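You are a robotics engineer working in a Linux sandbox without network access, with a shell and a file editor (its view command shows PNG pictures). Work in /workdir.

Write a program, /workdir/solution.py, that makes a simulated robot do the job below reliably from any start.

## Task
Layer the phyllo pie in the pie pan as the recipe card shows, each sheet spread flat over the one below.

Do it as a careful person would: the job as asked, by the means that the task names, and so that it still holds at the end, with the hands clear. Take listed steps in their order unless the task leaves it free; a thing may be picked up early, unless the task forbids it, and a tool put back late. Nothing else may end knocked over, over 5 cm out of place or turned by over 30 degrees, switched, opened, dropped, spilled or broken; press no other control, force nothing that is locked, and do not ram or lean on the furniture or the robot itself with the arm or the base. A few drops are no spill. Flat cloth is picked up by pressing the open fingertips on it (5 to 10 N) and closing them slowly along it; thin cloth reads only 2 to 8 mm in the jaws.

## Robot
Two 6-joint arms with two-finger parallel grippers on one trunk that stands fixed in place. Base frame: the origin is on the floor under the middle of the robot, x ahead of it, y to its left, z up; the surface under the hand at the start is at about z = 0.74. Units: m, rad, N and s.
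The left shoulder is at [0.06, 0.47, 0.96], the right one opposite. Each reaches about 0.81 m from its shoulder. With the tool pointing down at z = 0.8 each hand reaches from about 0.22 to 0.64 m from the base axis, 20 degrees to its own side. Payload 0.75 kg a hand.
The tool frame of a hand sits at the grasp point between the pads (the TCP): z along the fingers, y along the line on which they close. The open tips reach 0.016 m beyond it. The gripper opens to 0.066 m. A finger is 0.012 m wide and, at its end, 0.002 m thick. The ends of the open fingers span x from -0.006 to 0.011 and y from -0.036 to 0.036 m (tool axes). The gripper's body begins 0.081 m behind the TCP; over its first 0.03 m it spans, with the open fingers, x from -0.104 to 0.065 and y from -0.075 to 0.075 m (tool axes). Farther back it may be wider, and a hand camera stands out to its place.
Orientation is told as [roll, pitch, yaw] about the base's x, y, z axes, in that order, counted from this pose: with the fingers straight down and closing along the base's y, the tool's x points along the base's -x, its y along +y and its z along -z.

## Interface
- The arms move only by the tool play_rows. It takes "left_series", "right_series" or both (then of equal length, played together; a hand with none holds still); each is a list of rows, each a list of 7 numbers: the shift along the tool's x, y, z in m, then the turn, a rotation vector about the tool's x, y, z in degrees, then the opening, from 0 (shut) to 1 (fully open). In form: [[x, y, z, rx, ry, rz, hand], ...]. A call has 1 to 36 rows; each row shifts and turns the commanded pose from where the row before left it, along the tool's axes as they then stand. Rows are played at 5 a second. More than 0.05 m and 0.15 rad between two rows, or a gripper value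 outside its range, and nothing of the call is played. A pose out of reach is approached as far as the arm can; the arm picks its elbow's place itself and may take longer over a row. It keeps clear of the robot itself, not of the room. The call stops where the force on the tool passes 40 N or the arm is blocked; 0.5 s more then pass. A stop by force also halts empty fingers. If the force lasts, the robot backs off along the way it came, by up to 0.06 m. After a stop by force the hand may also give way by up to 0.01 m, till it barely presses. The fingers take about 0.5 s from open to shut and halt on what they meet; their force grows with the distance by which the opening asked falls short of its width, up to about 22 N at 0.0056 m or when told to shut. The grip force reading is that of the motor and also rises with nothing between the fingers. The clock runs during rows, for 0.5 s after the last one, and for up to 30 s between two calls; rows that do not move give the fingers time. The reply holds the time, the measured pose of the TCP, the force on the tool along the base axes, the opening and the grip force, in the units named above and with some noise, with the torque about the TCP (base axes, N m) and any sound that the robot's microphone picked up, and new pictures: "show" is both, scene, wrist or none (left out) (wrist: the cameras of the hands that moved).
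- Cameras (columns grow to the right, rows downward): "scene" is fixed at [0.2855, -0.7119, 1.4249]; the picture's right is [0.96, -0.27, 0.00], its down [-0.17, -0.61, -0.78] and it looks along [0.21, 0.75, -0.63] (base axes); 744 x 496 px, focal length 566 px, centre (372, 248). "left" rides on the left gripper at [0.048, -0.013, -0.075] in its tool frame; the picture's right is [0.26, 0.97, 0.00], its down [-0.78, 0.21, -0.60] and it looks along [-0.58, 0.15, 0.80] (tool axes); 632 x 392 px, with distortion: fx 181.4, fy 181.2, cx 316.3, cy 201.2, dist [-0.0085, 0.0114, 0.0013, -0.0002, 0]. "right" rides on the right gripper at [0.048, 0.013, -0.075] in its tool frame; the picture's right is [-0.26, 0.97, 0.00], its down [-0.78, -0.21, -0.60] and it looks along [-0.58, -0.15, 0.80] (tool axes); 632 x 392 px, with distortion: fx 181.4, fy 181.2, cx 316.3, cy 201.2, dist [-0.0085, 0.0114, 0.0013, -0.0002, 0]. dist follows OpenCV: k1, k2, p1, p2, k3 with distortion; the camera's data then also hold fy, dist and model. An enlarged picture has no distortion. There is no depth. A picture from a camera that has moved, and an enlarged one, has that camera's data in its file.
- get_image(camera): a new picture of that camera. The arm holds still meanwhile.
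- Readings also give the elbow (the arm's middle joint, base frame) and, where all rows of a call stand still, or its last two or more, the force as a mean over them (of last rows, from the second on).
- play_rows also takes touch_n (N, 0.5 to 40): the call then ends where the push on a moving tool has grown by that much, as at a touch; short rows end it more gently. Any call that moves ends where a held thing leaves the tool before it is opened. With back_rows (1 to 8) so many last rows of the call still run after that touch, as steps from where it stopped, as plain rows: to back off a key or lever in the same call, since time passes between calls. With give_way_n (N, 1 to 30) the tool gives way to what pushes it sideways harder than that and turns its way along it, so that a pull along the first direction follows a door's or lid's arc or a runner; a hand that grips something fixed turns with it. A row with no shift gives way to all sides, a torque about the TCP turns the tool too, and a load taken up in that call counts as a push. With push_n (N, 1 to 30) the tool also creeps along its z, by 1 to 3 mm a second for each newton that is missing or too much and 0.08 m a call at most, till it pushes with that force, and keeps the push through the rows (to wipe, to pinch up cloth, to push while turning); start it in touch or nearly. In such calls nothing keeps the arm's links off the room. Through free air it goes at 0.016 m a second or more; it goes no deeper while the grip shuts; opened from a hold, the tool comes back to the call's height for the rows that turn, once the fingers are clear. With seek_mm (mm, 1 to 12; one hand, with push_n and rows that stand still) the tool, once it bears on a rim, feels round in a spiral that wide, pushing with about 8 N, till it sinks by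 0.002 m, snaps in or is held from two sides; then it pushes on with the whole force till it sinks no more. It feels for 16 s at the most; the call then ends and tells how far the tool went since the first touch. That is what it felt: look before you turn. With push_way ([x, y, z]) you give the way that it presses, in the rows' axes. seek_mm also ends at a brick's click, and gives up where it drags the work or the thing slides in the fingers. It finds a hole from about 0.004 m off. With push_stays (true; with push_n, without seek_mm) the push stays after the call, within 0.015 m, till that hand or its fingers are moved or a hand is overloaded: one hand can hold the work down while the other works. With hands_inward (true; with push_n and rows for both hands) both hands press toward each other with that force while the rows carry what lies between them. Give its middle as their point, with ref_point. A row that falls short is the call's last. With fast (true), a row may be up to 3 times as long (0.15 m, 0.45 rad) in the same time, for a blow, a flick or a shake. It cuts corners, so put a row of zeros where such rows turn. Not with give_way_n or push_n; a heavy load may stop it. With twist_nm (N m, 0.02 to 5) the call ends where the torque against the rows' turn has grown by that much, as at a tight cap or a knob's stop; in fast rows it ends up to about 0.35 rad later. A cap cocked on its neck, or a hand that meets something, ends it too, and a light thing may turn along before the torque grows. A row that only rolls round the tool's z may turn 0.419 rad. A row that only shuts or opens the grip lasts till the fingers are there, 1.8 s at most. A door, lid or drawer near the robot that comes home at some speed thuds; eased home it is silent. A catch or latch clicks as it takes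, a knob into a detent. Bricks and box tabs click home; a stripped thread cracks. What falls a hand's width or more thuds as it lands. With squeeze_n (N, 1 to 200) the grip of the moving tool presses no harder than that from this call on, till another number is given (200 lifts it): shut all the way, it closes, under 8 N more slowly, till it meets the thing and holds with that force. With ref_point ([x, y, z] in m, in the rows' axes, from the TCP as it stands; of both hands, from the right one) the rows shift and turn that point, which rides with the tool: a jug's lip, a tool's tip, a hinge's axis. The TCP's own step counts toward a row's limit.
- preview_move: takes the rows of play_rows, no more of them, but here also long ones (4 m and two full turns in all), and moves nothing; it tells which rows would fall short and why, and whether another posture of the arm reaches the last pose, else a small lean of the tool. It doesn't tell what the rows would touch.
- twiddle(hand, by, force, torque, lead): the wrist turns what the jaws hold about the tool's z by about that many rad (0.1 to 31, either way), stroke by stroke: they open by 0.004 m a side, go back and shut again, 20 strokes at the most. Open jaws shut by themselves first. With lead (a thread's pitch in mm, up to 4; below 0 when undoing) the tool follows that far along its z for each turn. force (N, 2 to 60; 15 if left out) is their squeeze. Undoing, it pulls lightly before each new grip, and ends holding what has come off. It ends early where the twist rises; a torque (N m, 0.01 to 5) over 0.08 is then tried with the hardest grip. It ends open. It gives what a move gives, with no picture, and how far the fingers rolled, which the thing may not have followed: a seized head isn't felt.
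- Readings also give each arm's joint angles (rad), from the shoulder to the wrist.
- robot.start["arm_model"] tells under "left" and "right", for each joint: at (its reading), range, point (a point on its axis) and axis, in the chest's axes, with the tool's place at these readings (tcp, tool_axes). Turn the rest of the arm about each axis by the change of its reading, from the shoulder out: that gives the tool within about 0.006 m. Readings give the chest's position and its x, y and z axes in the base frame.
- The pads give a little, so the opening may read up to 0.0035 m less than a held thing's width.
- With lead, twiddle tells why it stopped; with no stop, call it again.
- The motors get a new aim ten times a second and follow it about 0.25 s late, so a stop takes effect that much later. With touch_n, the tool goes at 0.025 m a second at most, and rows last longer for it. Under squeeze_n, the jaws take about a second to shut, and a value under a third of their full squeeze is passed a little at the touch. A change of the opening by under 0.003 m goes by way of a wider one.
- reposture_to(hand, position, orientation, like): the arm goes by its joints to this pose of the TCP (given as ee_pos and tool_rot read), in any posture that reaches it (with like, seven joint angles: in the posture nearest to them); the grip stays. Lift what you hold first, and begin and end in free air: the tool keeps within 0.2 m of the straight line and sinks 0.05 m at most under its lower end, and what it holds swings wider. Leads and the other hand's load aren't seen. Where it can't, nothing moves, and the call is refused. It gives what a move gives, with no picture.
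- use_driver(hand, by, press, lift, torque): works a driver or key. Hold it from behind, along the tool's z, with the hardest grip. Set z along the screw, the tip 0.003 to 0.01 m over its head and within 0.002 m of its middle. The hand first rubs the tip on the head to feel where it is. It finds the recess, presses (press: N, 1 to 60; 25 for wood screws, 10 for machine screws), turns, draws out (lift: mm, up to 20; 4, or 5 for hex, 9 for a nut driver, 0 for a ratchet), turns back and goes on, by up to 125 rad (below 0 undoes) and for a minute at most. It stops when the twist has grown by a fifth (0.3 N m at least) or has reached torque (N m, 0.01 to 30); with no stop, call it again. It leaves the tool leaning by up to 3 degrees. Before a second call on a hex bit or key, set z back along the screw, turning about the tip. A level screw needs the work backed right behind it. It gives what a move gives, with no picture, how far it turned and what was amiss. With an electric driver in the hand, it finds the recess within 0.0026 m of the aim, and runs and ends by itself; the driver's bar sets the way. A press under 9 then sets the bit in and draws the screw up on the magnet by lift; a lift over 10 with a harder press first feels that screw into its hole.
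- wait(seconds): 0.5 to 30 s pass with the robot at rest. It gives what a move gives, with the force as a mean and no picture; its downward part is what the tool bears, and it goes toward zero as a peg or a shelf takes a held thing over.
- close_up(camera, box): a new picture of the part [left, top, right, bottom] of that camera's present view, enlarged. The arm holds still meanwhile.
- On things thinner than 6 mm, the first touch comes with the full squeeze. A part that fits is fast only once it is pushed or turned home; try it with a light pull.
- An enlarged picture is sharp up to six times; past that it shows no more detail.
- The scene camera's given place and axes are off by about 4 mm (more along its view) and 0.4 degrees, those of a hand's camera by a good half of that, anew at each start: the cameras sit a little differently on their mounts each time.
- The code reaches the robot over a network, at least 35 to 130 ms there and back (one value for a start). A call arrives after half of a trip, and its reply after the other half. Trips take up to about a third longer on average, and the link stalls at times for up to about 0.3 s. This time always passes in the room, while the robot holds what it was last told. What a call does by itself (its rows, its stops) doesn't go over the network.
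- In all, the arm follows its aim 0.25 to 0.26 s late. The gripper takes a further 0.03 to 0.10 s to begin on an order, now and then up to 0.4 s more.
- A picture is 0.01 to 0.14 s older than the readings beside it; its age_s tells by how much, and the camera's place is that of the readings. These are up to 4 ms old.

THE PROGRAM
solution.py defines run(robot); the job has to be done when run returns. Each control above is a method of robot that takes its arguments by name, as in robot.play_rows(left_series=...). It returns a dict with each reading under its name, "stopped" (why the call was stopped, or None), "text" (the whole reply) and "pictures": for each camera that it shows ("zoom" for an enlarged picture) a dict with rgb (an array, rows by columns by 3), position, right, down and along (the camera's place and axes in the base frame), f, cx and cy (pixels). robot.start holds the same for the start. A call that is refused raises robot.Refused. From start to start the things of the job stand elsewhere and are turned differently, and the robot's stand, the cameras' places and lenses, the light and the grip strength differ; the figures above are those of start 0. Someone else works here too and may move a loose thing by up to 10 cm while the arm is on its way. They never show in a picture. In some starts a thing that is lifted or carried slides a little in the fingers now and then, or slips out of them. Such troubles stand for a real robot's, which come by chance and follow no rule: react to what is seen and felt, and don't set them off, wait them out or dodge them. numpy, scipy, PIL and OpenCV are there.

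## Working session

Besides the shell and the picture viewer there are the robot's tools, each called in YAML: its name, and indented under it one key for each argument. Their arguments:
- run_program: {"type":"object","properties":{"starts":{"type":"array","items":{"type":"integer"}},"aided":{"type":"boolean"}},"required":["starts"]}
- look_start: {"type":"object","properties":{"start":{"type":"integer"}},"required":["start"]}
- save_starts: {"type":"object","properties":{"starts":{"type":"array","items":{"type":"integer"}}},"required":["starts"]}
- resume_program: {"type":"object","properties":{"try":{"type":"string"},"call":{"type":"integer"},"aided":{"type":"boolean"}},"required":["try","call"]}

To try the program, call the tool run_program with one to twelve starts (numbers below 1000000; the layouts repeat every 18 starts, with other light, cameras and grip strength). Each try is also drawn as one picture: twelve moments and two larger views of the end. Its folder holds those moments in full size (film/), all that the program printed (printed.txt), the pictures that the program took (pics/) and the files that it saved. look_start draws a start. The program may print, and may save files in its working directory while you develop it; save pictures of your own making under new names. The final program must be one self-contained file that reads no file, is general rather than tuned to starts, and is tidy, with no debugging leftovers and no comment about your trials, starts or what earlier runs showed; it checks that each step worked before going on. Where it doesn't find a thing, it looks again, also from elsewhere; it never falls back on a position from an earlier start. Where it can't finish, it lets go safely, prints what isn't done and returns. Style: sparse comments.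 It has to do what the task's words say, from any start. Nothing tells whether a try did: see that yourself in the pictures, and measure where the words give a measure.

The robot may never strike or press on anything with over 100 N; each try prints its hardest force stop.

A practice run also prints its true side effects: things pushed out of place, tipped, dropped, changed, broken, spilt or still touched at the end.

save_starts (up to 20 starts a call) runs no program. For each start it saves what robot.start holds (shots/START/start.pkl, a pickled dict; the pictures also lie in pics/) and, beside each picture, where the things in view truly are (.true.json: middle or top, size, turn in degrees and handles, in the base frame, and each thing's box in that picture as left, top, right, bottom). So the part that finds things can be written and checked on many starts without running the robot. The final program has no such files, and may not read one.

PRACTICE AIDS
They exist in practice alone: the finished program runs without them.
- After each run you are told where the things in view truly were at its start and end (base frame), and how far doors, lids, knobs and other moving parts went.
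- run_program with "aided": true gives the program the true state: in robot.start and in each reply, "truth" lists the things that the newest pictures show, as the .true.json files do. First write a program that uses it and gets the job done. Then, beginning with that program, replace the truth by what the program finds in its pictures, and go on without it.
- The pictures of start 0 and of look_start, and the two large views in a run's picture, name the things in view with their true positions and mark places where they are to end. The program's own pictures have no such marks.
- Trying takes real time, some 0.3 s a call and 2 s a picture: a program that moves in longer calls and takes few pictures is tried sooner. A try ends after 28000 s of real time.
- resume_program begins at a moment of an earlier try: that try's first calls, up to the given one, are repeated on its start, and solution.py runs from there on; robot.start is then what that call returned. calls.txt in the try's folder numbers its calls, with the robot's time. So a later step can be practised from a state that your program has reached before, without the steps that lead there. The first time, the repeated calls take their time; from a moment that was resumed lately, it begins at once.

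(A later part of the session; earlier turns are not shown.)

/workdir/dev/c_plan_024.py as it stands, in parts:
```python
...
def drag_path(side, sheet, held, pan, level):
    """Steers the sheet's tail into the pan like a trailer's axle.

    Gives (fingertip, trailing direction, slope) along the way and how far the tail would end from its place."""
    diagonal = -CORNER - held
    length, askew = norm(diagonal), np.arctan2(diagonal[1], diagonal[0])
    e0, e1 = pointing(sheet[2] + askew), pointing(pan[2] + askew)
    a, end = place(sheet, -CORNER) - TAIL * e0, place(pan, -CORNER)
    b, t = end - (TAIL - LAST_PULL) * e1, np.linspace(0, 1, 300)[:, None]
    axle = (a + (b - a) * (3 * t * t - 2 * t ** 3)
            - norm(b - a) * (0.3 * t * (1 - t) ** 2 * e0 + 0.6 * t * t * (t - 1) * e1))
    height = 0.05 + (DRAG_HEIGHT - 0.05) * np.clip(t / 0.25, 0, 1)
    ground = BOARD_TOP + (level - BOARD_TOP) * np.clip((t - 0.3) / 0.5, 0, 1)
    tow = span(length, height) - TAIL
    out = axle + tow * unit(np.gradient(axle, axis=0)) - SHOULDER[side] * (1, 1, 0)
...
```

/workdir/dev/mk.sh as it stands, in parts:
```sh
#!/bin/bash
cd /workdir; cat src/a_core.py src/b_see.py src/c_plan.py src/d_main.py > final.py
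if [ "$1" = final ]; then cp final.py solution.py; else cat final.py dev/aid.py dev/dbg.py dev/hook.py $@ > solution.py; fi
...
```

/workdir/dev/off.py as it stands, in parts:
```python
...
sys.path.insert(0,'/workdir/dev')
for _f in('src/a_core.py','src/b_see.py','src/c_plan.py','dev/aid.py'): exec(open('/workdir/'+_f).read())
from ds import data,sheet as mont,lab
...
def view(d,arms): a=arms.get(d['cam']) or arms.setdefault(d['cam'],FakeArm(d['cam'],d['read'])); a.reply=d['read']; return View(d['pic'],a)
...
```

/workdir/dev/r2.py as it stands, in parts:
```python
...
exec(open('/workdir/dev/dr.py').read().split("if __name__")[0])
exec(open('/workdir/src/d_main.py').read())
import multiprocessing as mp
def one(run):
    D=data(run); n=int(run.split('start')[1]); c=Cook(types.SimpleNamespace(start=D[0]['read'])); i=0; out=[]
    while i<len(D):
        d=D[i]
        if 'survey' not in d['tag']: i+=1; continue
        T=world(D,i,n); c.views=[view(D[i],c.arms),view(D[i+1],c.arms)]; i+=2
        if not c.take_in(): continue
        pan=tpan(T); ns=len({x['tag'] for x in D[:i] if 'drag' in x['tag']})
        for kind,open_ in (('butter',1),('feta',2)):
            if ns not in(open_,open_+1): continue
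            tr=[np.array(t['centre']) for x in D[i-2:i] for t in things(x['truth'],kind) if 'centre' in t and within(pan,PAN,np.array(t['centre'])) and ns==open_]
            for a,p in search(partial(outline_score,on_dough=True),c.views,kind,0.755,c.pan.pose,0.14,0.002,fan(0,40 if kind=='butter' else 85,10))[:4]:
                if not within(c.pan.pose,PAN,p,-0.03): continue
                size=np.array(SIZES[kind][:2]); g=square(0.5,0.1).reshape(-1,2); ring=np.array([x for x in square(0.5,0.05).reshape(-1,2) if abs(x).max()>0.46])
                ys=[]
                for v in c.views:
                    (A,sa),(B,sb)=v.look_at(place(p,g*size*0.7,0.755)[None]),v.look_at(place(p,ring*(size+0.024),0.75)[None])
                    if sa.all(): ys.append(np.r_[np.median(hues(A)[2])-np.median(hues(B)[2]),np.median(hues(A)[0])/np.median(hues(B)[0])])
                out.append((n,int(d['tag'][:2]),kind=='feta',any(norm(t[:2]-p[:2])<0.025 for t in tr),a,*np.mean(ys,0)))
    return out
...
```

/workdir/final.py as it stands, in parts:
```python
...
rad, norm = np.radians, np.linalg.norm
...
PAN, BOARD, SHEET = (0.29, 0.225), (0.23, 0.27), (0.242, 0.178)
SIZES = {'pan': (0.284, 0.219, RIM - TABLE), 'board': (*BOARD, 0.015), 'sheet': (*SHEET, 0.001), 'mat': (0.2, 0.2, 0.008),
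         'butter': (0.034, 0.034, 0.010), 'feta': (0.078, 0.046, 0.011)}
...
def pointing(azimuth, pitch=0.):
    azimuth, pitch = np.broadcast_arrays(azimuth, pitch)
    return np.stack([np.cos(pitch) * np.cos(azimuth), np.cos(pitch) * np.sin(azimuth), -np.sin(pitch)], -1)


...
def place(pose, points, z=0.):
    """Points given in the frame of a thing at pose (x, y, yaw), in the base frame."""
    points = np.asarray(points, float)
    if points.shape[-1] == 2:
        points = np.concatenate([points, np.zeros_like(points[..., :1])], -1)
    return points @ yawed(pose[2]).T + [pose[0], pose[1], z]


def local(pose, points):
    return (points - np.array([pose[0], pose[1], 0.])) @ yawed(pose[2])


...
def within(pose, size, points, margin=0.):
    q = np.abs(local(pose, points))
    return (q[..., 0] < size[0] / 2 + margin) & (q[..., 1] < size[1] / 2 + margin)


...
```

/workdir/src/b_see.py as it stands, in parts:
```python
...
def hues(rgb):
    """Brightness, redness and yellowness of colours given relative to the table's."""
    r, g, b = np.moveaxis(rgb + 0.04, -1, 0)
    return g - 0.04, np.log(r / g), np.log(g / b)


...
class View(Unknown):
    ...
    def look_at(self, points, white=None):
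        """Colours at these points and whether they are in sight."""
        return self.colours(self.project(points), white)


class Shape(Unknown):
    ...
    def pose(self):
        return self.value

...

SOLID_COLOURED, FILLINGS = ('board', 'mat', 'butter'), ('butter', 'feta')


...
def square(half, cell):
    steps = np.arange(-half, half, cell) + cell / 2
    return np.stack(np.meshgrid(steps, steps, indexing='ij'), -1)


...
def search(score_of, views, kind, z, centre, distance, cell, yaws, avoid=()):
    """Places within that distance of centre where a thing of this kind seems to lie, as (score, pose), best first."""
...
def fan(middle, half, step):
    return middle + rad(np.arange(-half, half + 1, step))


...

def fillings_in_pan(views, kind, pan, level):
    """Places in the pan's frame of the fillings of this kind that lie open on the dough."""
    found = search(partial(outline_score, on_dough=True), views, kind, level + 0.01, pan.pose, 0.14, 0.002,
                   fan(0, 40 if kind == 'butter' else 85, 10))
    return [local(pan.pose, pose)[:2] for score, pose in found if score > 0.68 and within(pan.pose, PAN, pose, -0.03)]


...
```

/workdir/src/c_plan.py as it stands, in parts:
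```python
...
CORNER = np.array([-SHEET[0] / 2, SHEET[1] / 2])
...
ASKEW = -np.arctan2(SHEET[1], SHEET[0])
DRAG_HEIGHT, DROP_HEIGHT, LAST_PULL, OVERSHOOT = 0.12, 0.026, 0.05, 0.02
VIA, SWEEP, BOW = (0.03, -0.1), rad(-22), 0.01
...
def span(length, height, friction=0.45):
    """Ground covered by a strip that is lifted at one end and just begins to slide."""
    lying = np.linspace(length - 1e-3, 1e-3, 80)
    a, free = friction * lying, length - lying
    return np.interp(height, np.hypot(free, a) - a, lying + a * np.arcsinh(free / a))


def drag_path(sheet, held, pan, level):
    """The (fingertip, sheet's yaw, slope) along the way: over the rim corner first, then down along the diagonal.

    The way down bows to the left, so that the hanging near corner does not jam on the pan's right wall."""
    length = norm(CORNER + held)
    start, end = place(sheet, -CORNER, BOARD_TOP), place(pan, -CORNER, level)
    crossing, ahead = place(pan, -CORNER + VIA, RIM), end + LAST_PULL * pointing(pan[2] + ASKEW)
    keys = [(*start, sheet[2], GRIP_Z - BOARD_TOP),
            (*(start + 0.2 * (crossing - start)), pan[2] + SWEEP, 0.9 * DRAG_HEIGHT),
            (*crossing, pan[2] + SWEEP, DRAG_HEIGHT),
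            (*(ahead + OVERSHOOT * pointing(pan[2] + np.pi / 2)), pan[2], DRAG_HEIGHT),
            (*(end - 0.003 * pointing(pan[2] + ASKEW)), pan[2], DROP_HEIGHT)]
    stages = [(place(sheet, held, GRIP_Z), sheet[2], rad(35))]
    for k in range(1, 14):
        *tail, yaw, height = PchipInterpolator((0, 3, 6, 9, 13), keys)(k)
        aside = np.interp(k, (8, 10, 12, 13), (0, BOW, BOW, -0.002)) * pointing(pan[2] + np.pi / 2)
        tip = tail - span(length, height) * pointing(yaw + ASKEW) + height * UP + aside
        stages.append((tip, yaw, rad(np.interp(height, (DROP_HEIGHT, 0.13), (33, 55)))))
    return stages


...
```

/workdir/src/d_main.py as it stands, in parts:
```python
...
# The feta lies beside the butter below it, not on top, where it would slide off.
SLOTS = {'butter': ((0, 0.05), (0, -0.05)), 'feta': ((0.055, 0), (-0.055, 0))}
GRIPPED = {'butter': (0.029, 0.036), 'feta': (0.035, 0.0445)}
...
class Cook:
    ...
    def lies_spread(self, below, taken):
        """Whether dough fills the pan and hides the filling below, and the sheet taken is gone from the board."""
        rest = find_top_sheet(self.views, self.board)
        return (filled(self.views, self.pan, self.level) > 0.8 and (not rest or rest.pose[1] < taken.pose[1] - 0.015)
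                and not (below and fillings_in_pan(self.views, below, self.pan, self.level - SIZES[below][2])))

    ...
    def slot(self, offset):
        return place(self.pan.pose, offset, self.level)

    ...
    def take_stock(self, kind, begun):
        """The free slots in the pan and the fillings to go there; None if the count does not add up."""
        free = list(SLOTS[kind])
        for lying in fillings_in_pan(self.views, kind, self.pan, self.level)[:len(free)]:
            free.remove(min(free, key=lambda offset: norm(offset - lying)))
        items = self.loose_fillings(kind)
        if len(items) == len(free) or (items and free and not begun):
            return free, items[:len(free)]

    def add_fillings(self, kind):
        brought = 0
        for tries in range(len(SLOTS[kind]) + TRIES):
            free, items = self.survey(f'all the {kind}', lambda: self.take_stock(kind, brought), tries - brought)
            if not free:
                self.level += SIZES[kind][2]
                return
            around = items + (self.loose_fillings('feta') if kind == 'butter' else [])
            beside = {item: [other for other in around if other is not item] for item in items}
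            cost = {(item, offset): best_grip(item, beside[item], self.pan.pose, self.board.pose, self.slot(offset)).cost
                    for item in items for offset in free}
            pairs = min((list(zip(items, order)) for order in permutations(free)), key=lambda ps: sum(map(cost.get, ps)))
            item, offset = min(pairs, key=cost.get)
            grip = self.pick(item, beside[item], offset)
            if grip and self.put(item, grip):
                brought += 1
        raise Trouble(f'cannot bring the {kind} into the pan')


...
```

```bash
cd /workdir; cp -r src dev/old/src_037; python - <<'E'
import re
def sub(f,a,b):
    s=open(f).read(); assert s.count(a)==1,(f,a,s.count(a)); open(f,'w').write(s.replace(a,b))
sub('src/b_see.py','''def fillings_in_pan(views, kind, pan, level):
    """Places in the pan's frame of the fillings of this kind that lie open on the dough."""
    found = search(partial(outline_score, on_dough=True), views, kind, level + 0.01, pan.pose, 0.14, 0.002,
                   fan(0, 40 if kind == 'butter' else 85, 10))
    return [local(pan.pose, pose)[:2] for score, pose in found if score > 0.68 and within(pan.pose, PAN, pose, -0.03)]
''','''def yellower(views, kind, pose):
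    """By how much a filling at this pose in the pan is yellower than the dough around it."""
    def yellowness(points):
        sights = [view.look_at(place(pose, points, FILLING_TOP)) for view in views]
        return np.concatenate([hues(rgb)[2][seen] for rgb, seen in sights])

    return np.median(yellowness(square(0.35, 0.07) * SIZES[kind][:2])) - np.percentile(yellowness(square(0.06, 0.005)), 65)


def fillings_in_pan(views, kind, pan):
    """Poses of the fillings of this kind that lie open on the dough."""
    found = search(partial(outline_score, on_dough=True), views, kind, FILLING_TOP, pan.pose, 0.16, 0.002,
                   fan(0, 40 if kind == 'butter' else 85, 10))
    return [pose for score, pose in found if score > 0.5 and within(pan.pose, PAN, pose, -0.01)
            and yellower(views, kind, pose) / TINTS[kind] > 1]
''')
sub('src/b_see.py',"SOLID_COLOURED, FILLINGS = ('board', 'mat', 'butter'), ('butter', 'feta')\n","SOLID_COLOURED = ('board', 'mat', 'butter')\nFILLING_TOP, TINTS = 0.755, {'butter': 0.3, 'feta': -0.05}\n")
E
grep -n FILLINGS src/*.py dev/*.py | head; sed -n 1,200p dev/dr.py | head -60; cat dev/aid.py | head -60
```

```text
dev/r1.py:41:            F=F or sum((c.loose_fillings(k) for k in FILLINGS),[])
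dev/res.py:11:        F=[(local(pan,np.array(t['centre']))[:2]*1e3).round().astype(int).tolist() for k in FILLINGS for t in things(T,k) if 'centre' in t and within(pan,PAN,np.array(t['centre']))]
dev/s2.py:23:            F={k:c.loose_fillings(k) for k in FILLINGS}
dev/s2.py:24:            for k in FILLINGS:
exec(open('/workdir/dev/off.py').read())
import pickle,glob
def drags(pat):
    out=[]
    for f in sorted(glob.glob('/workdir/runs/%s*/drag.pkl'%pat)):
        fh=open(f,'rb'); n=int(f.split('start')[1].split('/')[0]); i=0
        while True:
            try: d=pickle.load(fh)
            except EOFError: break
            d['n'],d['i'],d['plan']=n,i,Plan(*d['plan']); i+=1; out.append(d)
    return out
def draw(d,k=620):
    im=np.full((int(0.62*k),int(0.85*k),3),255,np.uint8)
    px=lambda P:np.int32(np.stack([(0.33-np.asarray(P)[...,1])*k,(0.78-np.asarray(P)[...,0])*k],-1))
    rect=lambda pose,s:place(pose,np.array(s)/2*[(1,1),(1,-1),(-1,-1),(-1,1)])
    pan=tpan(d['T']) if things(d['T'],'pan') else d['pan']
    cv2.polylines(im,[px(rect(pan,PAN)),px(rect(d['board'],BOARD))],True,(150,150,150),2)
    cv2.polylines(im,[px(np.array(d['plan'].tips))],False,(255,0,0),1)
    R=[r for r in d['rec'] if r.get('K') is not None]
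    for j,r in enumerate(R):
        c=(0,0,0) if j==len(R)-1 else [(0,160,0),(0,0,255),(200,0,200)][j%3]
        cv2.polylines(im,[px(r['K'])],True,c,1+(j==len(R)-1),cv2.LINE_AA); cv2.circle(im,tuple(px(r['tip']).tolist()),3,c,-1); cv2.circle(im,tuple(px(r['K'][2]).tolist()),3,c,1)
    return lab(im,'%d/%d %s%+d'%(d['n'],d['i'],d['plan'].side[0],d['plan'].flip))
if __name__=='__main__':
    D=drags(sys.argv[1]); print(len(D))
    if len(sys.argv)>2: D=[d for d in D if '%d/%d'%(d['n'],d['i']) in sys.argv[2:]]
    mont([draw(d) for d in D],4,460)
def things(T,name): return [t for t in T if name in t['name']]
def tpose(t,period=np.pi,off=0.): return np.array([*t['centre'][:2],wrap(rad(t['yaw'])+off,period)])
def tpan(T): return tpose(things(T,'pan')[0],off=np.pi/2*(things(T,'pan')[0]['size'][0]<0.26))
def tboard(T): t=things(T,'dough board')[0]; return tpose(t,off=np.pi/2*(t['size'][0]>0.25))
def tsheet(t):
    k=np.array(t['own_corners']); d=k[3]-k[0]+k[2]-k[1]; y=np.arctan2(d[1],d[0])
    return np.r_[(k[0]-place((0,0,y),CORNER))[:2],y]
def pinfo(p,y=0.):
    a=lambda R:'%d,%d'%(round(np.degrees(np.arctan2(R[1,2],R[0,2])-y)),round(-np.degrees(np.arcsin(R[2,2]))))
    return '%s%+d c%3.0f s%s g%s e%s'%(p.side[0],p.flip,min(999,p.cost),a(p.axes[0]),a(p.axes[1]),a(p.axes[-1]))
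def angles(P,stages):
    out=[]; held=None
    for R,(tip,e,slope) in zip(P.axes[1:],stages):
        n=-P.flip*R[:,1]; l=np.cross(UP,e); d=unit(np.cross(l,n)); tw=np.degrees(np.arctan2(R[:,2]@np.cross(n,d),R[:,2]@d)); held=tw if held is None else held
        out.append((np.degrees(np.arctan2(e[1],e[0])),np.degrees(np.arctan2(n@e,n[2])),np.degrees(np.arcsin(n@l)),tw-held))
    return held,np.round(out).astype(int).T
def wings(t):
    A,B,C,D=np.array(t['own_corners']); e=unit((C-A)*[1,1,0]); l=np.cross(UP,e)
    return '%d/%d'%(-(B-C)@l*1e3,(B[2]-0.744)*1e3),'%d/%d'%((D-C)@l*1e3,(D[2]-0.744)*1e3)
```

```bash
cd /workdir; cat > dev/ed.py <<'E'
def sub(f,a,b,n=1):
    f='/workdir/'+f; s=open(f).read(); assert s.count(a)==n,(f,a,s.count(a)); open(f,'w').write(s.replace(a,b))
E
python - <<'E'
exec(open('/workdir/dev/ed.py').read())
sub('src/c_plan.py',"    length = norm(CORNER + held)\n","    diagonal = -CORNER - held\n    length, bearing = norm(diagonal), np.arctan2(diagonal[1], diagonal[0])\n")
sub('src/c_plan.py',"(*(end - 0.003 * pointing(pan[2] + ASKEW)), pan[2], DROP_HEIGHT)","(*(end + 0.003 * pointing(pan[2] + ASKEW)), pan[2], DROP_HEIGHT)")
sub('src/c_plan.py',"(0, BOW, BOW, -0.002)","(0, BOW, BOW, 0)")
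sub('src/c_plan.py',"span(length, height) * pointing(yaw + ASKEW)","span(length, height) * pointing(yaw + bearing)")
sub('src/d_main.py',"SLOTS = {'butter': ((0, 0.05), (0, -0.05)), 'feta': ((0.055, 0), (-0.055, 0))}","SLOTS = {'butter': ((0, 0.052), (0, -0.052)), 'feta': ((0.06, 0), (-0.06, 0))}")
sub('src/d_main.py',"fillings_in_pan(self.views, below, self.pan, self.level - SIZES[below][2])","fillings_in_pan(self.views, below, self.pan)")
sub('src/d_main.py',"""        for lying in fillings_in_pan(self.views, kind, self.pan, self.level)[:len(free)]:
            free.remove(min(free, key=lambda offset: norm(offset - lying)))""","""        for pose in fillings_in_pan(self.views, kind, self.pan)[:len(free)]:
            free.remove(min(free, key=lambda offset: norm(self.slot(offset)[:2] - pose[:2])))""")
sub('src/d_main.py',"                self.level += SIZES[kind][2]\n","                self.level += 0.004\n")
sub('dev/r1.py',"for k in FILLINGS","for k in ('butter','feta')")
sub('dev/res.py',"for k in FILLINGS","for k in ('butter','feta')")
sub('dev/r2.py',"""                size=np.array(SIZES[kind][:2]); g=square(0.5,0.1).reshape(-1,2); ring=np.array([x for x in square(0.5,0.05).reshape(-1,2) if abs(x).max()>0.46])
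                ys=[]
                for v in c.views:
                    (A,sa),(B,sb)=v.look_at(place(p,g*size*0.7,0.755)[None]),v.look_at(place(p,ring*(size+0.024),0.75)[None])
                    if sa.all(): ys.append(np.r_[np.median(hues(A)[2])-np.median(hues(B)[2]),np.median(hues(A)[0])/np.median(hues(B)[0])])
""","""                ys=[[yellower(c.views,kind,p)]]
""")
sub('dev/r2.py',"0.14,0.002","0.16,0.002"); sub('dev/r2.py',"p,-0.03)","p,-0.01)")
sub('dev/t20.py',"0.006*i","0.005*i")
E
export OMP_NUM_THREADS=1 OPENBLAS_NUM_THREADS=1; dev/mk.sh; time python dev/r2.py 037 | tail -40; python dev/t20.py 30
```

```text
butter true 61 [0.74 0.75 0.8  0.86 0.87] [0.47 0.51 0.57 0.61 0.61]
butter ghost 8 [0.48 0.49 0.55 0.59 0.59] [-0.05 -0.03  0.06  0.14  0.15]
feta true 71 [0.69 0.76 0.86 0.92 0.92] [-0.14 -0.11 -0.09 -0.08 -0.08]
feta ghost 110 [0.31 0.34 0.48 0.58 0.63] [-0.06 -0.04  0.    0.01  0.03]
[[39.   26.    1.    0.    0.54  0.  ]
 [39.   30.    0.    0.    0.56  0.15]
 [39.   30.    1.    0.    0.55  0.01]
 [39.   30.    0.    0.    0.56  0.09]
 [39.   30.    1.    0.    0.55  0.  ]
 [39.   30.    1.    0.    0.54  0.01]
 [39.   30.    0.    0.    0.54  0.1 ]
 [39.   30.    1.    0.    0.56  0.  ]
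 [39.   30.    1.    0.    0.54  0.  ]
 [39.   31.    0.    0.    0.54  0.12]
 [39.   31.    1.    0.    0.56  0.  ]
 [39.   31.    1.    0.    0.53  0.01]
 [41.   30.    1.    0.    0.52 -0.  ]
 [41.   30.    1.    0.    0.54 -0.01]
 [44.   26.    1.    0.    0.52  0.  ]
 [44.   26.    1.    0.    0.53  0.  ]
 [46.   21.    0.    0.    0.59  0.01]
 [46.   22.    0.    0.    0.58  0.01]
 [46.   26.    1.    0.    0.53  0.  ]
 [47.   26.    1.    0.    0.55  0.01]
 [47.   26.    1.    0.    0.55  0.01]
 [47.   26.    1.    0.    0.54  0.01]
 [48.   30.    1.    0.    0.59  0.01]
 [48.   30.    1.    0.    0.58  0.01]
 [48.   30.    1.    0.    0.55  0.01]
 [48.   30.    1.    0.    0.59  0.01]
 [50.   30.    1.    0.    0.61  0.01]
 [50.   30.    1.    0.    0.62  0.01]
 [50.   30.    1.    0.    0.63  0.  ]
 [50.   30.    1.    0.    0.59  0.  ]
 [51.   26.    1.    0.    0.53  0.  ]]
L0 pan [462.  -2.] 1 board [ 457. -302.] -19
L1 pan [414.  84.] -5 board [ 402. -225.] -13
L2 pan [455. -34.] 0 board [ 484. -360.] -21
L3 pan [516. -31.] 2 board [ 526. -343.] 17
L4 pan [451.  83.] -2 board [ 463. -220.] 7
L5 pan [472. -52.] 0 board [ 405. -327.] 2
   1 A[ 262. -243.] r+1 c 32 s-82,58 g-2,73 e-18,35 d1 | r-1 c137 s-66,58 g-18,73 e-26,45 d1 | l+1 c215 s-82,30 g-82,30 e-82,35 d2
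   2 A[ 263. -278.] r+1 c 32 s-82,58 g-2,73 e-18,35 d1 | r-1 c141 s-66,58 g-18,73 e-26,40 d1 | l+1 c603 s-82,25 g-74,30 e-74,35 d2
L6 pan [418.  52.] 1 board [ 462. -274.] -23
L7 pan [434.  39.] 6 board [ 476. -277.] 17
L8 pan [506. -39.] -2 board [ 544. -324.] -3
L9 pan [492.  47.] 1 board [ 446. -244.] -12
L10 pan [534.  85.] -7 board [ 503. -235.] -19
L11 pan [472.  32.] 2 board [ 538. -291.] 15
L12 pan [400. 123.] 0 board [ 438. -176.] -14
   0 A[332. -22.] l-1 c 31 s6,51 g-26,51 e-10,73 d-1 | r+1 c 41 s14,45 g38,35 e70,51 d6 | l+1 c 60 s14,45 g-74,40 e-58,40 d1
L13 pan [450. 163.] -4 board [ 489. -146.] 16
L14 pan [509.  73.] -8 board [ 470. -233.] -6
L15 pan [444.  71.] -4 board [ 440. -260.] 13
   1 A[ 284. -205.] r+1 c 38 s-74,51 g22,51 e6,40 d6 | l+1 c 88 s-82,40 g-90,35 e-106,35 d0 | r-1 c144 s-66,58 g22,51 e6,40 d6
   2 A[ 291. -239.] r+1 c 40 s-66,51 g14,45 e6,45 d7 | r-1 c151 s-58,58 g14,45 e6,45 d7 | l+1 c218 s-74,25 g-82,30 e-98,35 d1
L16 pan [483.  81.] 2 board [ 434. -237.] 0
L17 pan [412. -73.] -6 board [ 442. -380.] -6
real	0m30.997s
user	0m58.075s
sys	0m0.554s
```

```bash
cd /workdir; ls -d runs/037* | tr '\n' ' '
```

```text
runs/037_start39 runs/037_start41 runs/037_start42 runs/037_start43 runs/037_start44 runs/037_start46 runs/037_start47 runs/037_start48 runs/037_start49 runs/037_start50 runs/037_start51 runs/037_start52 
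```

run_program:
  starts: [36,37,38,40,45,53,41,48,51,42,39,46]
  aided: true

```text
start 36: the program ran to its end; ended at 234 s after 165 calls; force stops 0; side effects: none; picture: runs/038_start36/film.png
truly, at the start (base frame, m): half phyllo sheet middle [0.427, -0.329, 0.77], its own corners [[0.341, -0.206, 0.763], [0.284, -0.375, 0.763], [0.514, -0.452, 0.77], [0.57, -0.283, 0.77]], 100% lying open; half phyllo sheet middle [0.438, -0.296, 0.77], its own corners [[0.352, -0.173, 0.762], [0.295, -0.342, 0.763], [0.525, -0.419, 0.771], [0.581, -0.25, 0.77]], 100% lying open; half phyllo sheet middle [0.449, -0.263, 0.77], its own corners [[0.363, -0.14, 0.762], [0.306, -0.309, 0.764], [0.536, -0.385, 0.771], [0.592, -0.217, 0.77]], 100% lying open; butter pat middle [0.549, 0.219, 0.753], turned -139.0 degrees; butter pat middle [0.591, 0.323, 0.749], turned 65.0 degrees; feta slice middle [0.331, 0.189, 0.745], turned 46.0 degrees; feta slice middle [0.307, 0.293, 0.745], turned -49.0 degrees; pie pan middle [0.462, -0.002, 0.752], turned -89.0 degrees; filling board middle [0.48, 0.272, 0.744], turned -65.0 degrees; dough board middle [0.457, -0.302, 0.755], turned -109.0 degrees
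truly, at the end (base frame, m): half phyllo sheet middle [0.452, 0.011, 0.758], its own corners [[0.339, 0.09, 0.776], [0.339, -0.079, 0.744], [0.576, -0.07, 0.747], [0.564, 0.106, 0.744]], 98% lying open; half phyllo sheet middle [0.46, -0.007, 0.747], its own corners [[0.339, 0.078, 0.745], [0.345, -0.099, 0.744], [0.581, -0.092, 0.744], [0.575, 0.086, 0.745]], 100% lying open; half phyllo sheet middle [0.469, 0.003, 0.744], its own corners [[0.338, 0.077, 0.744], [0.358, -0.099, 0.744], [0.6, -0.072, 0.744], [0.58, 0.105, 0.744]], 100% lying open; pie pan middle [0.462, -0.002, 0.752], turned -89.0 degrees
The pie is layered.

start 37: the program ran to its end; ended at 246 s after 165 calls; force stops 0; side effects: none; picture: runs/038_start37/film.png
truly, at the start (base frame, m): half phyllo sheet middle [0.375, -0.255, 0.77], its own corners [[0.277, -0.142, 0.763], [0.238, -0.316, 0.763], [0.474, -0.368, 0.77], [0.513, -0.195, 0.77]], 100% lying open; half phyllo sheet middle [0.382, -0.221, 0.77], its own corners [[0.285, -0.108, 0.762], [0.245, -0.281, 0.763], [0.481, -0.334, 0.771], [0.52, -0.161, 0.77]], 100% lying open; half phyllo sheet middle [0.39, -0.187, 0.77], its own corners [[0.292, -0.074, 0.762], [0.253, -0.247, 0.764], [0.489, -0.3, 0.771], [0.528, -0.126, 0.77]], 100% lying open; butter pat middle [0.505, 0.251, 0.745], turned -68.0 degrees; butter pat middle [0.462, 0.521, 0.75], turned -144.0 degrees; feta slice middle [0.348, 0.401, 0.753], turned 136.0 degrees; feta slice middle [0.341, 0.512, 0.753], turned 45.0 degrees; pie pan middle [0.414, 0.084, 0.752], turned -95.0 degrees; filling board middle [0.377, 0.412, 0.744], turned -94.0 degrees; dough board middle [0.402, -0.225, 0.755], turned -103.0 degrees; recipe card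 middle [0.729, 0.039, 0.873], turned -84.0 degrees
truly, at the end (base frame, m): half phyllo sheet middle [0.416, 0.074, 0.755], its own corners [[0.309, 0.177, 0.773], [0.283, 0.004, 0.745], [0.522, -0.031, 0.744], [0.549, 0.142, 0.762]], 100% lying open; half phyllo sheet middle [0.413, 0.082, 0.748], its own corners [[0.308, 0.184, 0.753], [0.285, 0.009, 0.744], [0.521, -0.021, 0.745], [0.541, 0.155, 0.752]], 100% lying open; half phyllo sheet middle [0.43, 0.073, 0.744], its own corners [[0.32, 0.173, 0.744], [0.301, -0.003, 0.744], [0.542, -0.027, 0.744], [0.559, 0.15, 0.75]], 100% lying open; pie pan middle [0.414, 0.084, 0.752], turned -95.0 degrees
The pie is layered.

start 38: the program ran to its end; ended at 229 s after 163 calls; force stops 0; side effects: none; picture: runs/038_start38/film.png
truly, at the start (base frame, m): half phyllo sheet middle [0.453, -0.386, 0.77], its own corners [[0.371, -0.26, 0.763], [0.309, -0.427, 0.763], [0.535, -0.512, 0.77], [0.598, -0.345, 0.77]], 100% lying open; half phyllo sheet middle [0.465, -0.353, 0.77], its own corners [[0.384, -0.228, 0.762], [0.321, -0.394, 0.763], [0.548, -0.479, 0.771], [0.61, -0.312, 0.77]], 100% lying open; half phyllo sheet middle [0.477, -0.32, 0.77], its own corners [[0.396, -0.195, 0.762], [0.333, -0.361, 0.764], [0.56, -0.446, 0.771], [0.622, -0.28, 0.77]], 100% lying open; butter pat middle [0.304, 0.285, 0.745], turned 121.0 degrees; butter pat middle [0.556, 0.135, 0.753], turned 13.0 degrees; feta slice middle [0.357, 0.146, 0.751], turned -82.0 degrees; feta slice middle [0.428, 0.342, 0.75], turned -125.0 degrees; pie pan middle [0.455, -0.034, 0.752], turned -90.0 degrees; dough board middle [0.484, -0.36, 0.755], turned -111.0 degrees; filling board middle [0.489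, 0.208, 0.744], turned -97.0 degrees; recipe card middle [0.777, -0.123, 0.873], turned -95.0 degrees
truly, at the end (base frame, m): half phyllo sheet middle [0.465, -0.029, 0.755], its own corners [[0.341, 0.046, 0.776], [0.353, -0.128, 0.747], [0.593, -0.106, 0.744], [0.577, 0.069, 0.744]], 100% lying open; half phyllo sheet middle [0.464, -0.034, 0.748], its own corners [[0.347, 0.043, 0.771], [0.351, -0.129, 0.747], [0.587, -0.117, 0.744], [0.579, 0.06, 0.744]], 100% lying open; half phyllo sheet middle [0.459, -0.04, 0.745], its own corners [[0.35, 0.052, 0.766], [0.334, -0.123, 0.75], [0.577, -0.134, 0.744], [0.584, 0.044, 0.744]], 100% lying open; pie pan middle [0.455, -0.034, 0.752], turned -90.0 degrees
The pie is layered.

start 40: the program ran to its end; ended at 245 s after 165 calls; force stops 0; side effects: none; picture: runs/038_start40/film.png
truly, at the start (base frame, m): half phyllo sheet middle [0.448, -0.257, 0.77], its own corners [[0.317, -0.184, 0.763], [0.339, -0.36, 0.763], [0.579, -0.33, 0.77], [0.557, -0.153, 0.77]], 100% lying open; half phyllo sheet middle [0.443, -0.222, 0.77], its own corners [[0.313, -0.149, 0.762], [0.335, -0.325, 0.763], [0.575, -0.295, 0.771], [0.553, -0.119, 0.77]], 100% lying open; half phyllo sheet middle [0.439, -0.187, 0.77], its own corners [[0.309, -0.114, 0.762], [0.331, -0.291, 0.764], [0.571, -0.26, 0.771], [0.548, -0.084, 0.77]], 100% lying open; butter pat middle [0.503, 0.251, 0.753], turned 78.0 degrees; butter pat middle [0.529, 0.296, 0.753], turned 130.0 degrees; feta slice middle [0.575, 0.424, 0.753], turned 29.0 degrees; feta slice middle [0.314, 0.313, 0.745], turned 118.0 degrees; pie pan middle [0.451, 0.083, 0.752], turned -92.0 degrees; dough board middle [0.463, -0.22, 0.755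], turned -83.0 degrees; filling board middle [0.486, 0.369, 0.744], turned -123.0 degrees
truly, at the end (base frame, m): half phyllo sheet middle [0.445, 0.08, 0.755], its own corners [[0.331, 0.176, 0.76], [0.32, 0.0, 0.744], [0.559, -0.016, 0.744], [0.571, 0.161, 0.745]], 100% lying open; half phyllo sheet middle [0.452, 0.085, 0.748], its own corners [[0.334, 0.174, 0.759], [0.332, -0.002, 0.744], [0.569, -0.007, 0.744], [0.574, 0.171, 0.744]], 100% lying open; half phyllo sheet middle [0.451, 0.091, 0.745], its own corners [[0.331, 0.176, 0.759], [0.331, 0.0, 0.744], [0.574, 0.005, 0.744], [0.57, 0.183, 0.744]], 100% lying open; pie pan middle [0.451, 0.083, 0.752], turned -92.0 degrees
The pie is layered.

start 45: the program ran to its end; ended at 233 s after 163 calls; force stops 0; side effects: none; picture: runs/038_start45/film.png
truly, at the start (base frame, m): half phyllo sheet middle [0.419, -0.274, 0.77], its own corners [[0.321, -0.162, 0.763], [0.283, -0.336, 0.763], [0.519, -0.387, 0.77], [0.557, -0.213, 0.77]], 100% lying open; half phyllo sheet middle [0.427, -0.24, 0.77], its own corners [[0.328, -0.128, 0.762], [0.29, -0.302, 0.763], [0.527, -0.353, 0.771], [0.564, -0.179, 0.77]], 100% lying open; half phyllo sheet middle [0.434, -0.206, 0.77], its own corners [[0.336, -0.094, 0.762], [0.298, -0.267, 0.764], [0.534, -0.319, 0.771], [0.572, -0.145, 0.77]], 100% lying open; butter pat middle [0.422, 0.287, 0.753], turned 123.0 degrees; butter pat middle [0.341, 0.454, 0.749], turned 131.0 degrees; feta slice middle [0.561, 0.405, 0.75], turned 12.0 degrees; feta slice middle [0.541, 0.29, 0.753], turned 178.0 degrees; pie pan middle [0.492, 0.047, 0.752], turned -89.0 degrees; dough board middle [0.446, -0.244, 0.755], turned -102.0 degrees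; filling board middle [0.45, 0.359, 0.744], turned -75.0 degrees
truly, at the end (base frame, m): half phyllo sheet middle [0.5, 0.058, 0.754], its own corners [[0.372, 0.132, 0.767], [0.39, -0.041, 0.745], [0.629, -0.018, 0.744], [0.611, 0.156, 0.751]], 100% lying open; half phyllo sheet middle [0.49, 0.041, 0.748], its own corners [[0.376, 0.13, 0.765], [0.369, -0.044, 0.745], [0.605, -0.053, 0.744], [0.612, 0.125, 0.744]], 100% lying open; half phyllo sheet middle [0.492, 0.049, 0.744], its own corners [[0.367, 0.132, 0.746], [0.375, -0.046, 0.744], [0.618, -0.034, 0.744], [0.609, 0.144, 0.744]], 100% lying open; pie pan middle [0.492, 0.047, 0.752], turned -89.0 degrees
The pie is layered.

start 53: the program ran to its end; ended at 271 s after 182 calls; force stops 0; side effects: none; picture: runs/038_start53/film.png
truly, at the start (base frame, m): half phyllo sheet middle [0.418, -0.413, 0.77], its own corners [[0.307, -0.313, 0.763], [0.289, -0.49, 0.763], [0.53, -0.514, 0.77], [0.548, -0.337, 0.77]], 100% lying open; half phyllo sheet middle [0.422, -0.379, 0.77], its own corners [[0.311, -0.278, 0.762], [0.293, -0.455, 0.763], [0.533, -0.48, 0.771], [0.551, -0.302, 0.77]], 100% lying open; half phyllo sheet middle [0.425, -0.344, 0.77], its own corners [[0.315, -0.243, 0.762], [0.296, -0.42, 0.764], [0.537, -0.445, 0.771], [0.555, -0.268, 0.77]], 100% lying open; butter pat middle [0.504, 0.109, 0.749], turned 24.0 degrees; butter pat middle [0.353, 0.167, 0.745], turned -41.0 degrees; feta slice middle [0.483, 0.372, 0.75], turned 106.0 degrees; feta slice middle [0.616, 0.34, 0.75], turned -137.0 degrees; pie pan middle [0.412, -0.073, 0.752], turned -96.0 degrees; dough board middle [0.442, -0.381, 0.755], turned -96.0 degrees; filling board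 middle [0.519, 0.228, 0.744], turned -103.0 degrees; recipe card middle [0.774, -0.138, 0.873], turned -77.0 degrees
truly, at the end (base frame, m): half phyllo sheet middle [0.419, -0.072, 0.756], its own corners [[0.297, 0.015, 0.759], [0.301, -0.162, 0.751], [0.541, -0.158, 0.747], [0.537, 0.019, 0.744]], 100% lying open; half phyllo sheet middle [0.418, -0.074, 0.749], its own corners [[0.304, 0.02, 0.76], [0.292, -0.155, 0.751], [0.531, -0.172, 0.75], [0.544, 0.006, 0.745]], 100% lying open; half phyllo sheet middle [0.424, -0.076, 0.744], its own corners [[0.307, 0.019, 0.747], [0.298, -0.159, 0.744], [0.541, -0.171, 0.744], [0.549, 0.007, 0.744]], 100% lying open; pie pan middle [0.412, -0.073, 0.752], turned -96.0 degrees
The pie is layered.

start 41: the program ran to its end; ended at 240 s after 165 calls; force stops 0; side effects: none; picture: runs/038_start41/film.png
truly, at the start (base frame, m): half phyllo sheet middle [0.387, -0.363, 0.77], its own corners [[0.263, -0.279, 0.763], [0.27, -0.457, 0.763], [0.512, -0.447, 0.77], [0.504, -0.269, 0.77]], 100% lying open; half phyllo sheet middle [0.385, -0.328, 0.77], its own corners [[0.262, -0.244, 0.762], [0.269, -0.422, 0.763], [0.51, -0.412, 0.771], [0.503, -0.234, 0.77]], 100% lying open; half phyllo sheet middle [0.384, -0.293, 0.77], its own corners [[0.26, -0.209, 0.762], [0.267, -0.387, 0.764], [0.509, -0.377, 0.771], [0.501, -0.199, 0.77]], 100% lying open; butter pat middle [0.285, 0.137, 0.745], turned -105.0 degrees; butter pat middle [0.582, 0.34, 0.753], turned -33.0 degrees; feta slice middle [0.321, 0.291, 0.745], turned -64.0 degrees; feta slice middle [0.578, 0.145, 0.753], turned -166.0 degrees; pie pan middle [0.472, -0.051, 0.752], turned -90.0 degrees; dough board middle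 [0.405, -0.327, 0.755], turned -88.0 degrees; filling board middle [0.511, 0.243, 0.744], turned -91.0 degrees
truly, at the end (base frame, m): half phyllo sheet middle [0.477, -0.045, 0.755], its own corners [[0.351, 0.033, 0.765], [0.365, -0.142, 0.746], [0.604, -0.124, 0.749], [0.59, 0.053, 0.744]], 100% lying open; half phyllo sheet middle [0.467, -0.063, 0.749], its own corners [[0.356, 0.03, 0.762], [0.343, -0.144, 0.746], [0.581, -0.16, 0.757], [0.592, 0.017, 0.745]], 100% lying open; half phyllo sheet middle [0.489, -0.054, 0.744], its own corners [[0.369, 0.036, 0.744], [0.366, -0.142, 0.744], [0.609, -0.144, 0.744], [0.611, 0.034, 0.744]], 100% lying open; pie pan middle [0.472, -0.051, 0.752], turned -90.0 degrees
The pie is layered.

start 48: the program ran to its end; ended at 266 s after 177 calls; force stops 0; side effects: none; picture: runs/038_start48/film.png
truly, at the start (base frame, m): half phyllo sheet middle [0.41, -0.205, 0.77], its own corners [[0.315, -0.09, 0.763], [0.271, -0.262, 0.763], [0.505, -0.321, 0.77], [0.549, -0.149, 0.77]], 100% lying open; half phyllo sheet middle [0.418, -0.171, 0.77], its own corners [[0.324, -0.056, 0.762], [0.28, -0.228, 0.763], [0.514, -0.287, 0.771], [0.558, -0.115, 0.77]], 100% lying open; half phyllo sheet middle [0.427, -0.137, 0.77], its own corners [[0.332, -0.022, 0.762], [0.288, -0.194, 0.764], [0.523, -0.254, 0.771], [0.566, -0.081, 0.77]], 100% lying open; butter pat middle [0.361, 0.54, 0.753], turned -16.0 degrees; butter pat middle [0.265, 0.289, 0.745], turned -98.0 degrees; feta slice middle [0.438, 0.557, 0.753], turned 153.0 degrees; feta slice middle [0.423, 0.345, 0.751], turned -144.0 degrees; pie pan middle [0.4, 0.123, 0.752], turned 90.0 degrees; dough board middle [0.438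, -0.176, 0.755], turned -104.0 degrees; filling board middle [0.398, 0.458, 0.744], turned -76.0 degrees; recipe card middle [0.726, 0.161, 0.873], turned -84.0 degrees
truly, at the end (base frame, m): half phyllo sheet middle [0.405, 0.123, 0.755], its own corners [[0.284, 0.211, 0.755], [0.286, 0.034, 0.745], [0.526, 0.035, 0.747], [0.525, 0.212, 0.747]], 100% lying open; half phyllo sheet middle [0.398, 0.115, 0.748], its own corners [[0.284, 0.21, 0.747], [0.275, 0.033, 0.744], [0.512, 0.018, 0.751], [0.523, 0.195, 0.745]], 100% lying open; half phyllo sheet middle [0.411, 0.124, 0.744], its own corners [[0.281, 0.198, 0.744], [0.301, 0.022, 0.744], [0.54, 0.05, 0.755], [0.522, 0.226, 0.744]], 100% lying open; pie pan middle [0.4, 0.123, 0.752], turned 90.0 degrees
The pie is layered.

start 51: the program ran to its end; ended at 325 s after 225 calls; force stops 0; side effects: none; picture: runs/038_start51/film.png
truly, at the start (base frame, m): half phyllo sheet middle [0.429, -0.299, 0.77], its own corners [[0.291, -0.24, 0.763], [0.333, -0.413, 0.763], [0.568, -0.357, 0.77], [0.526, -0.184, 0.77]], 100% lying open; half phyllo sheet middle [0.421, -0.265, 0.77], its own corners [[0.284, -0.206, 0.762], [0.324, -0.379, 0.763], [0.56, -0.323, 0.771], [0.518, -0.15, 0.77]], 100% lying open; half phyllo sheet middle [0.413, -0.231, 0.77], its own corners [[0.275, -0.172, 0.762], [0.316, -0.345, 0.764], [0.552, -0.289, 0.771], [0.51, -0.116, 0.77]], 100% lying open; butter pat middle [0.603, 0.35, 0.751], turned 75.0 degrees; butter pat middle [0.307, 0.343, 0.745], turned -123.0 degrees; feta slice middle [0.409, 0.363, 0.753], turned 157.0 degrees; feta slice middle [0.528, 0.264, 0.753], turned 94.0 degrees; pie pan middle [0.444, 0.071, 0.752], turned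 -94.0 degrees; dough board middle [0.44, -0.26, 0.755], turned -77.0 degrees; filling board middle [0.489, 0.357, 0.744], turned -115.0 degrees
truly, at the end (base frame, m): half phyllo sheet middle [0.434, -0.303, 0.771], its own corners [[0.299, -0.254, 0.791], [0.343, -0.422, 0.77], [0.576, -0.354, 0.77], [0.526, -0.183, 0.77]], 100% lying open; half phyllo sheet middle [0.431, 0.097, 0.754], its own corners [[0.406, 0.183, 0.763], [0.482, 0.027, 0.754], [0.541, 0.046, 0.744], [0.479, 0.204, 0.771]], 64% lying open; half phyllo sheet middle [0.454, 0.069, 0.744], its own corners [[0.334, 0.16, 0.749], [0.33, -0.017, 0.744], [0.573, -0.022, 0.744], [0.577, 0.156, 0.744]], 100% lying open; butter pat middle [0.436, 0.025, 0.749], turned -4.0 degrees; feta slice middle [0.376, 0.081, 0.752], turned 86.0 degrees; feta slice middle [0.508, 0.07, 0.75], turned 84.0 degrees; pie pan middle [0.444, 0.071, 0.752], turned -94.0 degrees
Stopped: cannot get hold of the sheet. Not done: sheet.

start 42: the program ran to its end; ended at 233 s after 163 calls; force stops 0; side effects: none; picture: runs/038_start42/film.png
truly, at the start (base frame, m): half phyllo sheet middle [0.429, -0.298, 0.77], its own corners [[0.354, -0.169, 0.763], [0.284, -0.333, 0.763], [0.506, -0.428, 0.77], [0.576, -0.264, 0.77]], 100% lying open; half phyllo sheet middle [0.443, -0.266, 0.77], its own corners [[0.368, -0.137, 0.762], [0.297, -0.301, 0.763], [0.52, -0.396, 0.771], [0.59, -0.232, 0.77]], 100% lying open; half phyllo sheet middle [0.457, -0.234, 0.77], its own corners [[0.381, -0.105, 0.762], [0.311, -0.268, 0.764], [0.533, -0.364, 0.771], [0.603, -0.2, 0.77]], 100% lying open; butter pat middle [0.442, 0.459, 0.745], turned -168.0 degrees; butter pat middle [0.336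, 0.234, 0.745], turned -144.0 degrees; feta slice middle [0.513, 0.338, 0.753], turned 178.0 degrees; feta slice middle [0.306, 0.332, 0.745], turned -75.0 degrees; pie pan middle [0.418, 0.052, 0.752], turned -89.0 degrees; filling board middle [0.511, 0.304, 0.744], turned -94.0 degrees; dough board middle [0.461, -0.274, 0.755], turned -113.0 degrees
truly, at the end (base frame, m): half phyllo sheet middle [0.425, 0.056, 0.755], its own corners [[0.296, 0.134, 0.761], [0.312, -0.042, 0.75], [0.551, -0.023, 0.744], [0.538, 0.154, 0.749]], 100% lying open; half phyllo sheet middle [0.423, 0.062, 0.749], its own corners [[0.294, 0.136, 0.761], [0.313, -0.038, 0.75], [0.551, -0.015, 0.744], [0.533, 0.161, 0.752]], 100% lying open; half phyllo sheet middle [0.416, 0.051, 0.744], its own corners [[0.292, 0.135, 0.749], [0.297, -0.043, 0.744], [0.54, -0.034, 0.744], [0.534, 0.144, 0.744]], 100% lying open; pie pan middle [0.418, 0.052, 0.752], turned -89.0 degrees
The pie is layered.

start 39: the program ran to its end; ended at 240 s after 163 calls; force stops 0; side effects: none; picture: runs/038_start39/film.png
truly, at the start (base frame, m): half phyllo sheet middle [0.517, -0.382, 0.77], its own corners [[0.376, -0.333, 0.763], [0.429, -0.503, 0.763], [0.66, -0.431, 0.77], [0.607, -0.261, 0.77]], 100% lying open; half phyllo sheet middle [0.507, -0.349, 0.77], its own corners [[0.366, -0.299, 0.762], [0.418, -0.469, 0.763], [0.649, -0.398, 0.771], [0.597, -0.228, 0.77]], 100% lying open; half phyllo sheet middle [0.497, -0.315, 0.77], its own corners [[0.356, -0.266, 0.762], [0.408, -0.436, 0.764], [0.639, -0.364, 0.771], [0.586, -0.194, 0.77]], 100% lying open; butter pat middle [0.624, 0.325, 0.753], turned 116.0 degrees; butter pat middle [0.519, 0.259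, 0.753], turned 132.0 degrees; feta slice middle [0.625, 0.245, 0.753], turned 126.0 degrees; feta slice middle [0.362, 0.304, 0.745], turned -155.0 degrees; pie pan middle [0.516, -0.031, 0.752], turned -88.0 degrees; dough board middle [0.526, -0.343, 0.755], turned -73.0 degrees; filling board middle [0.553, 0.24, 0.744], turned -85.0 degrees
truly, at the end (base frame, m): half phyllo sheet middle [0.526, -0.028, 0.755], its own corners [[0.396, 0.046, 0.757], [0.418, -0.13, 0.745], [0.655, -0.102, 0.753], [0.635, 0.074, 0.746]], 100% lying open; half phyllo sheet middle [0.528, -0.03, 0.748], its own corners [[0.401, 0.046, 0.752], [0.42, -0.13, 0.745], [0.655, -0.108, 0.752], [0.64, 0.069, 0.746]], 100% lying open; half phyllo sheet middle [0.538, -0.025, 0.745], its own corners [[0.411, 0.052, 0.751], [0.426, -0.125, 0.744], [0.66, -0.103, 0.76], [0.651, 0.074, 0.748]], 100% lying open; pie pan middle [0.516, -0.031, 0.752], turned -88.0 degrees
The pie is layered.

start 46: the program ran to its end; ended at 247 s after 163 calls; force stops 0; side effects: none; picture: runs/038_start46/film.png
truly, at the start (base frame, m): half phyllo sheet middle [0.473, -0.261, 0.77], its own corners [[0.387, -0.138, 0.763], [0.33, -0.307, 0.763], [0.559, -0.385, 0.77], [0.616, -0.217, 0.77]], 100% lying open; half phyllo sheet middle [0.484, -0.228, 0.77], its own corners [[0.399, -0.105, 0.762], [0.341, -0.274, 0.763], [0.57, -0.352, 0.771], [0.628, -0.183, 0.77]], 100% lying open; half phyllo sheet middle [0.495, -0.195, 0.77], its own corners [[0.41, -0.072, 0.762], [0.352, -0.24, 0.764], [0.581, -0.319, 0.771], [0.639, -0.15, 0.77]], 100% lying open; butter pat middle [0.449, 0.283, 0.753], turned -161.0 degrees; butter pat middle [0.602, 0.287, 0.745],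 turned -123.0 degrees; feta slice middle [0.56, 0.393, 0.751], turned 132.0 degrees; feta slice middle [0.371, 0.487, 0.75], turned -51.0 degrees; pie pan middle [0.533, 0.085, 0.752], turned -97.0 degrees; filling board middle [0.441, 0.361, 0.744], turned -90.0 degrees; dough board middle [0.503, -0.235, 0.755], turned -109.0 degrees
truly, at the end (base frame, m): half phyllo sheet middle [0.537, 0.084, 0.756], its own corners [[0.429, 0.185, 0.771], [0.407, 0.011, 0.745], [0.646, -0.019, 0.749], [0.667, 0.157, 0.744]], 100% lying open; half phyllo sheet middle [0.54, 0.09, 0.749], its own corners [[0.425, 0.185, 0.746], [0.416, 0.008, 0.745], [0.656, -0.004, 0.749], [0.664, 0.173, 0.744]], 100% lying open; half phyllo sheet middle [0.539, 0.087, 0.744], its own corners [[0.422, 0.181, 0.746], [0.414, 0.004, 0.744], [0.657, -0.007, 0.744], [0.664, 0.171, 0.744]], 100% lying open; pie pan middle [0.533, 0.085, 0.752], turned -97.0 degrees
The pie is layered.
```

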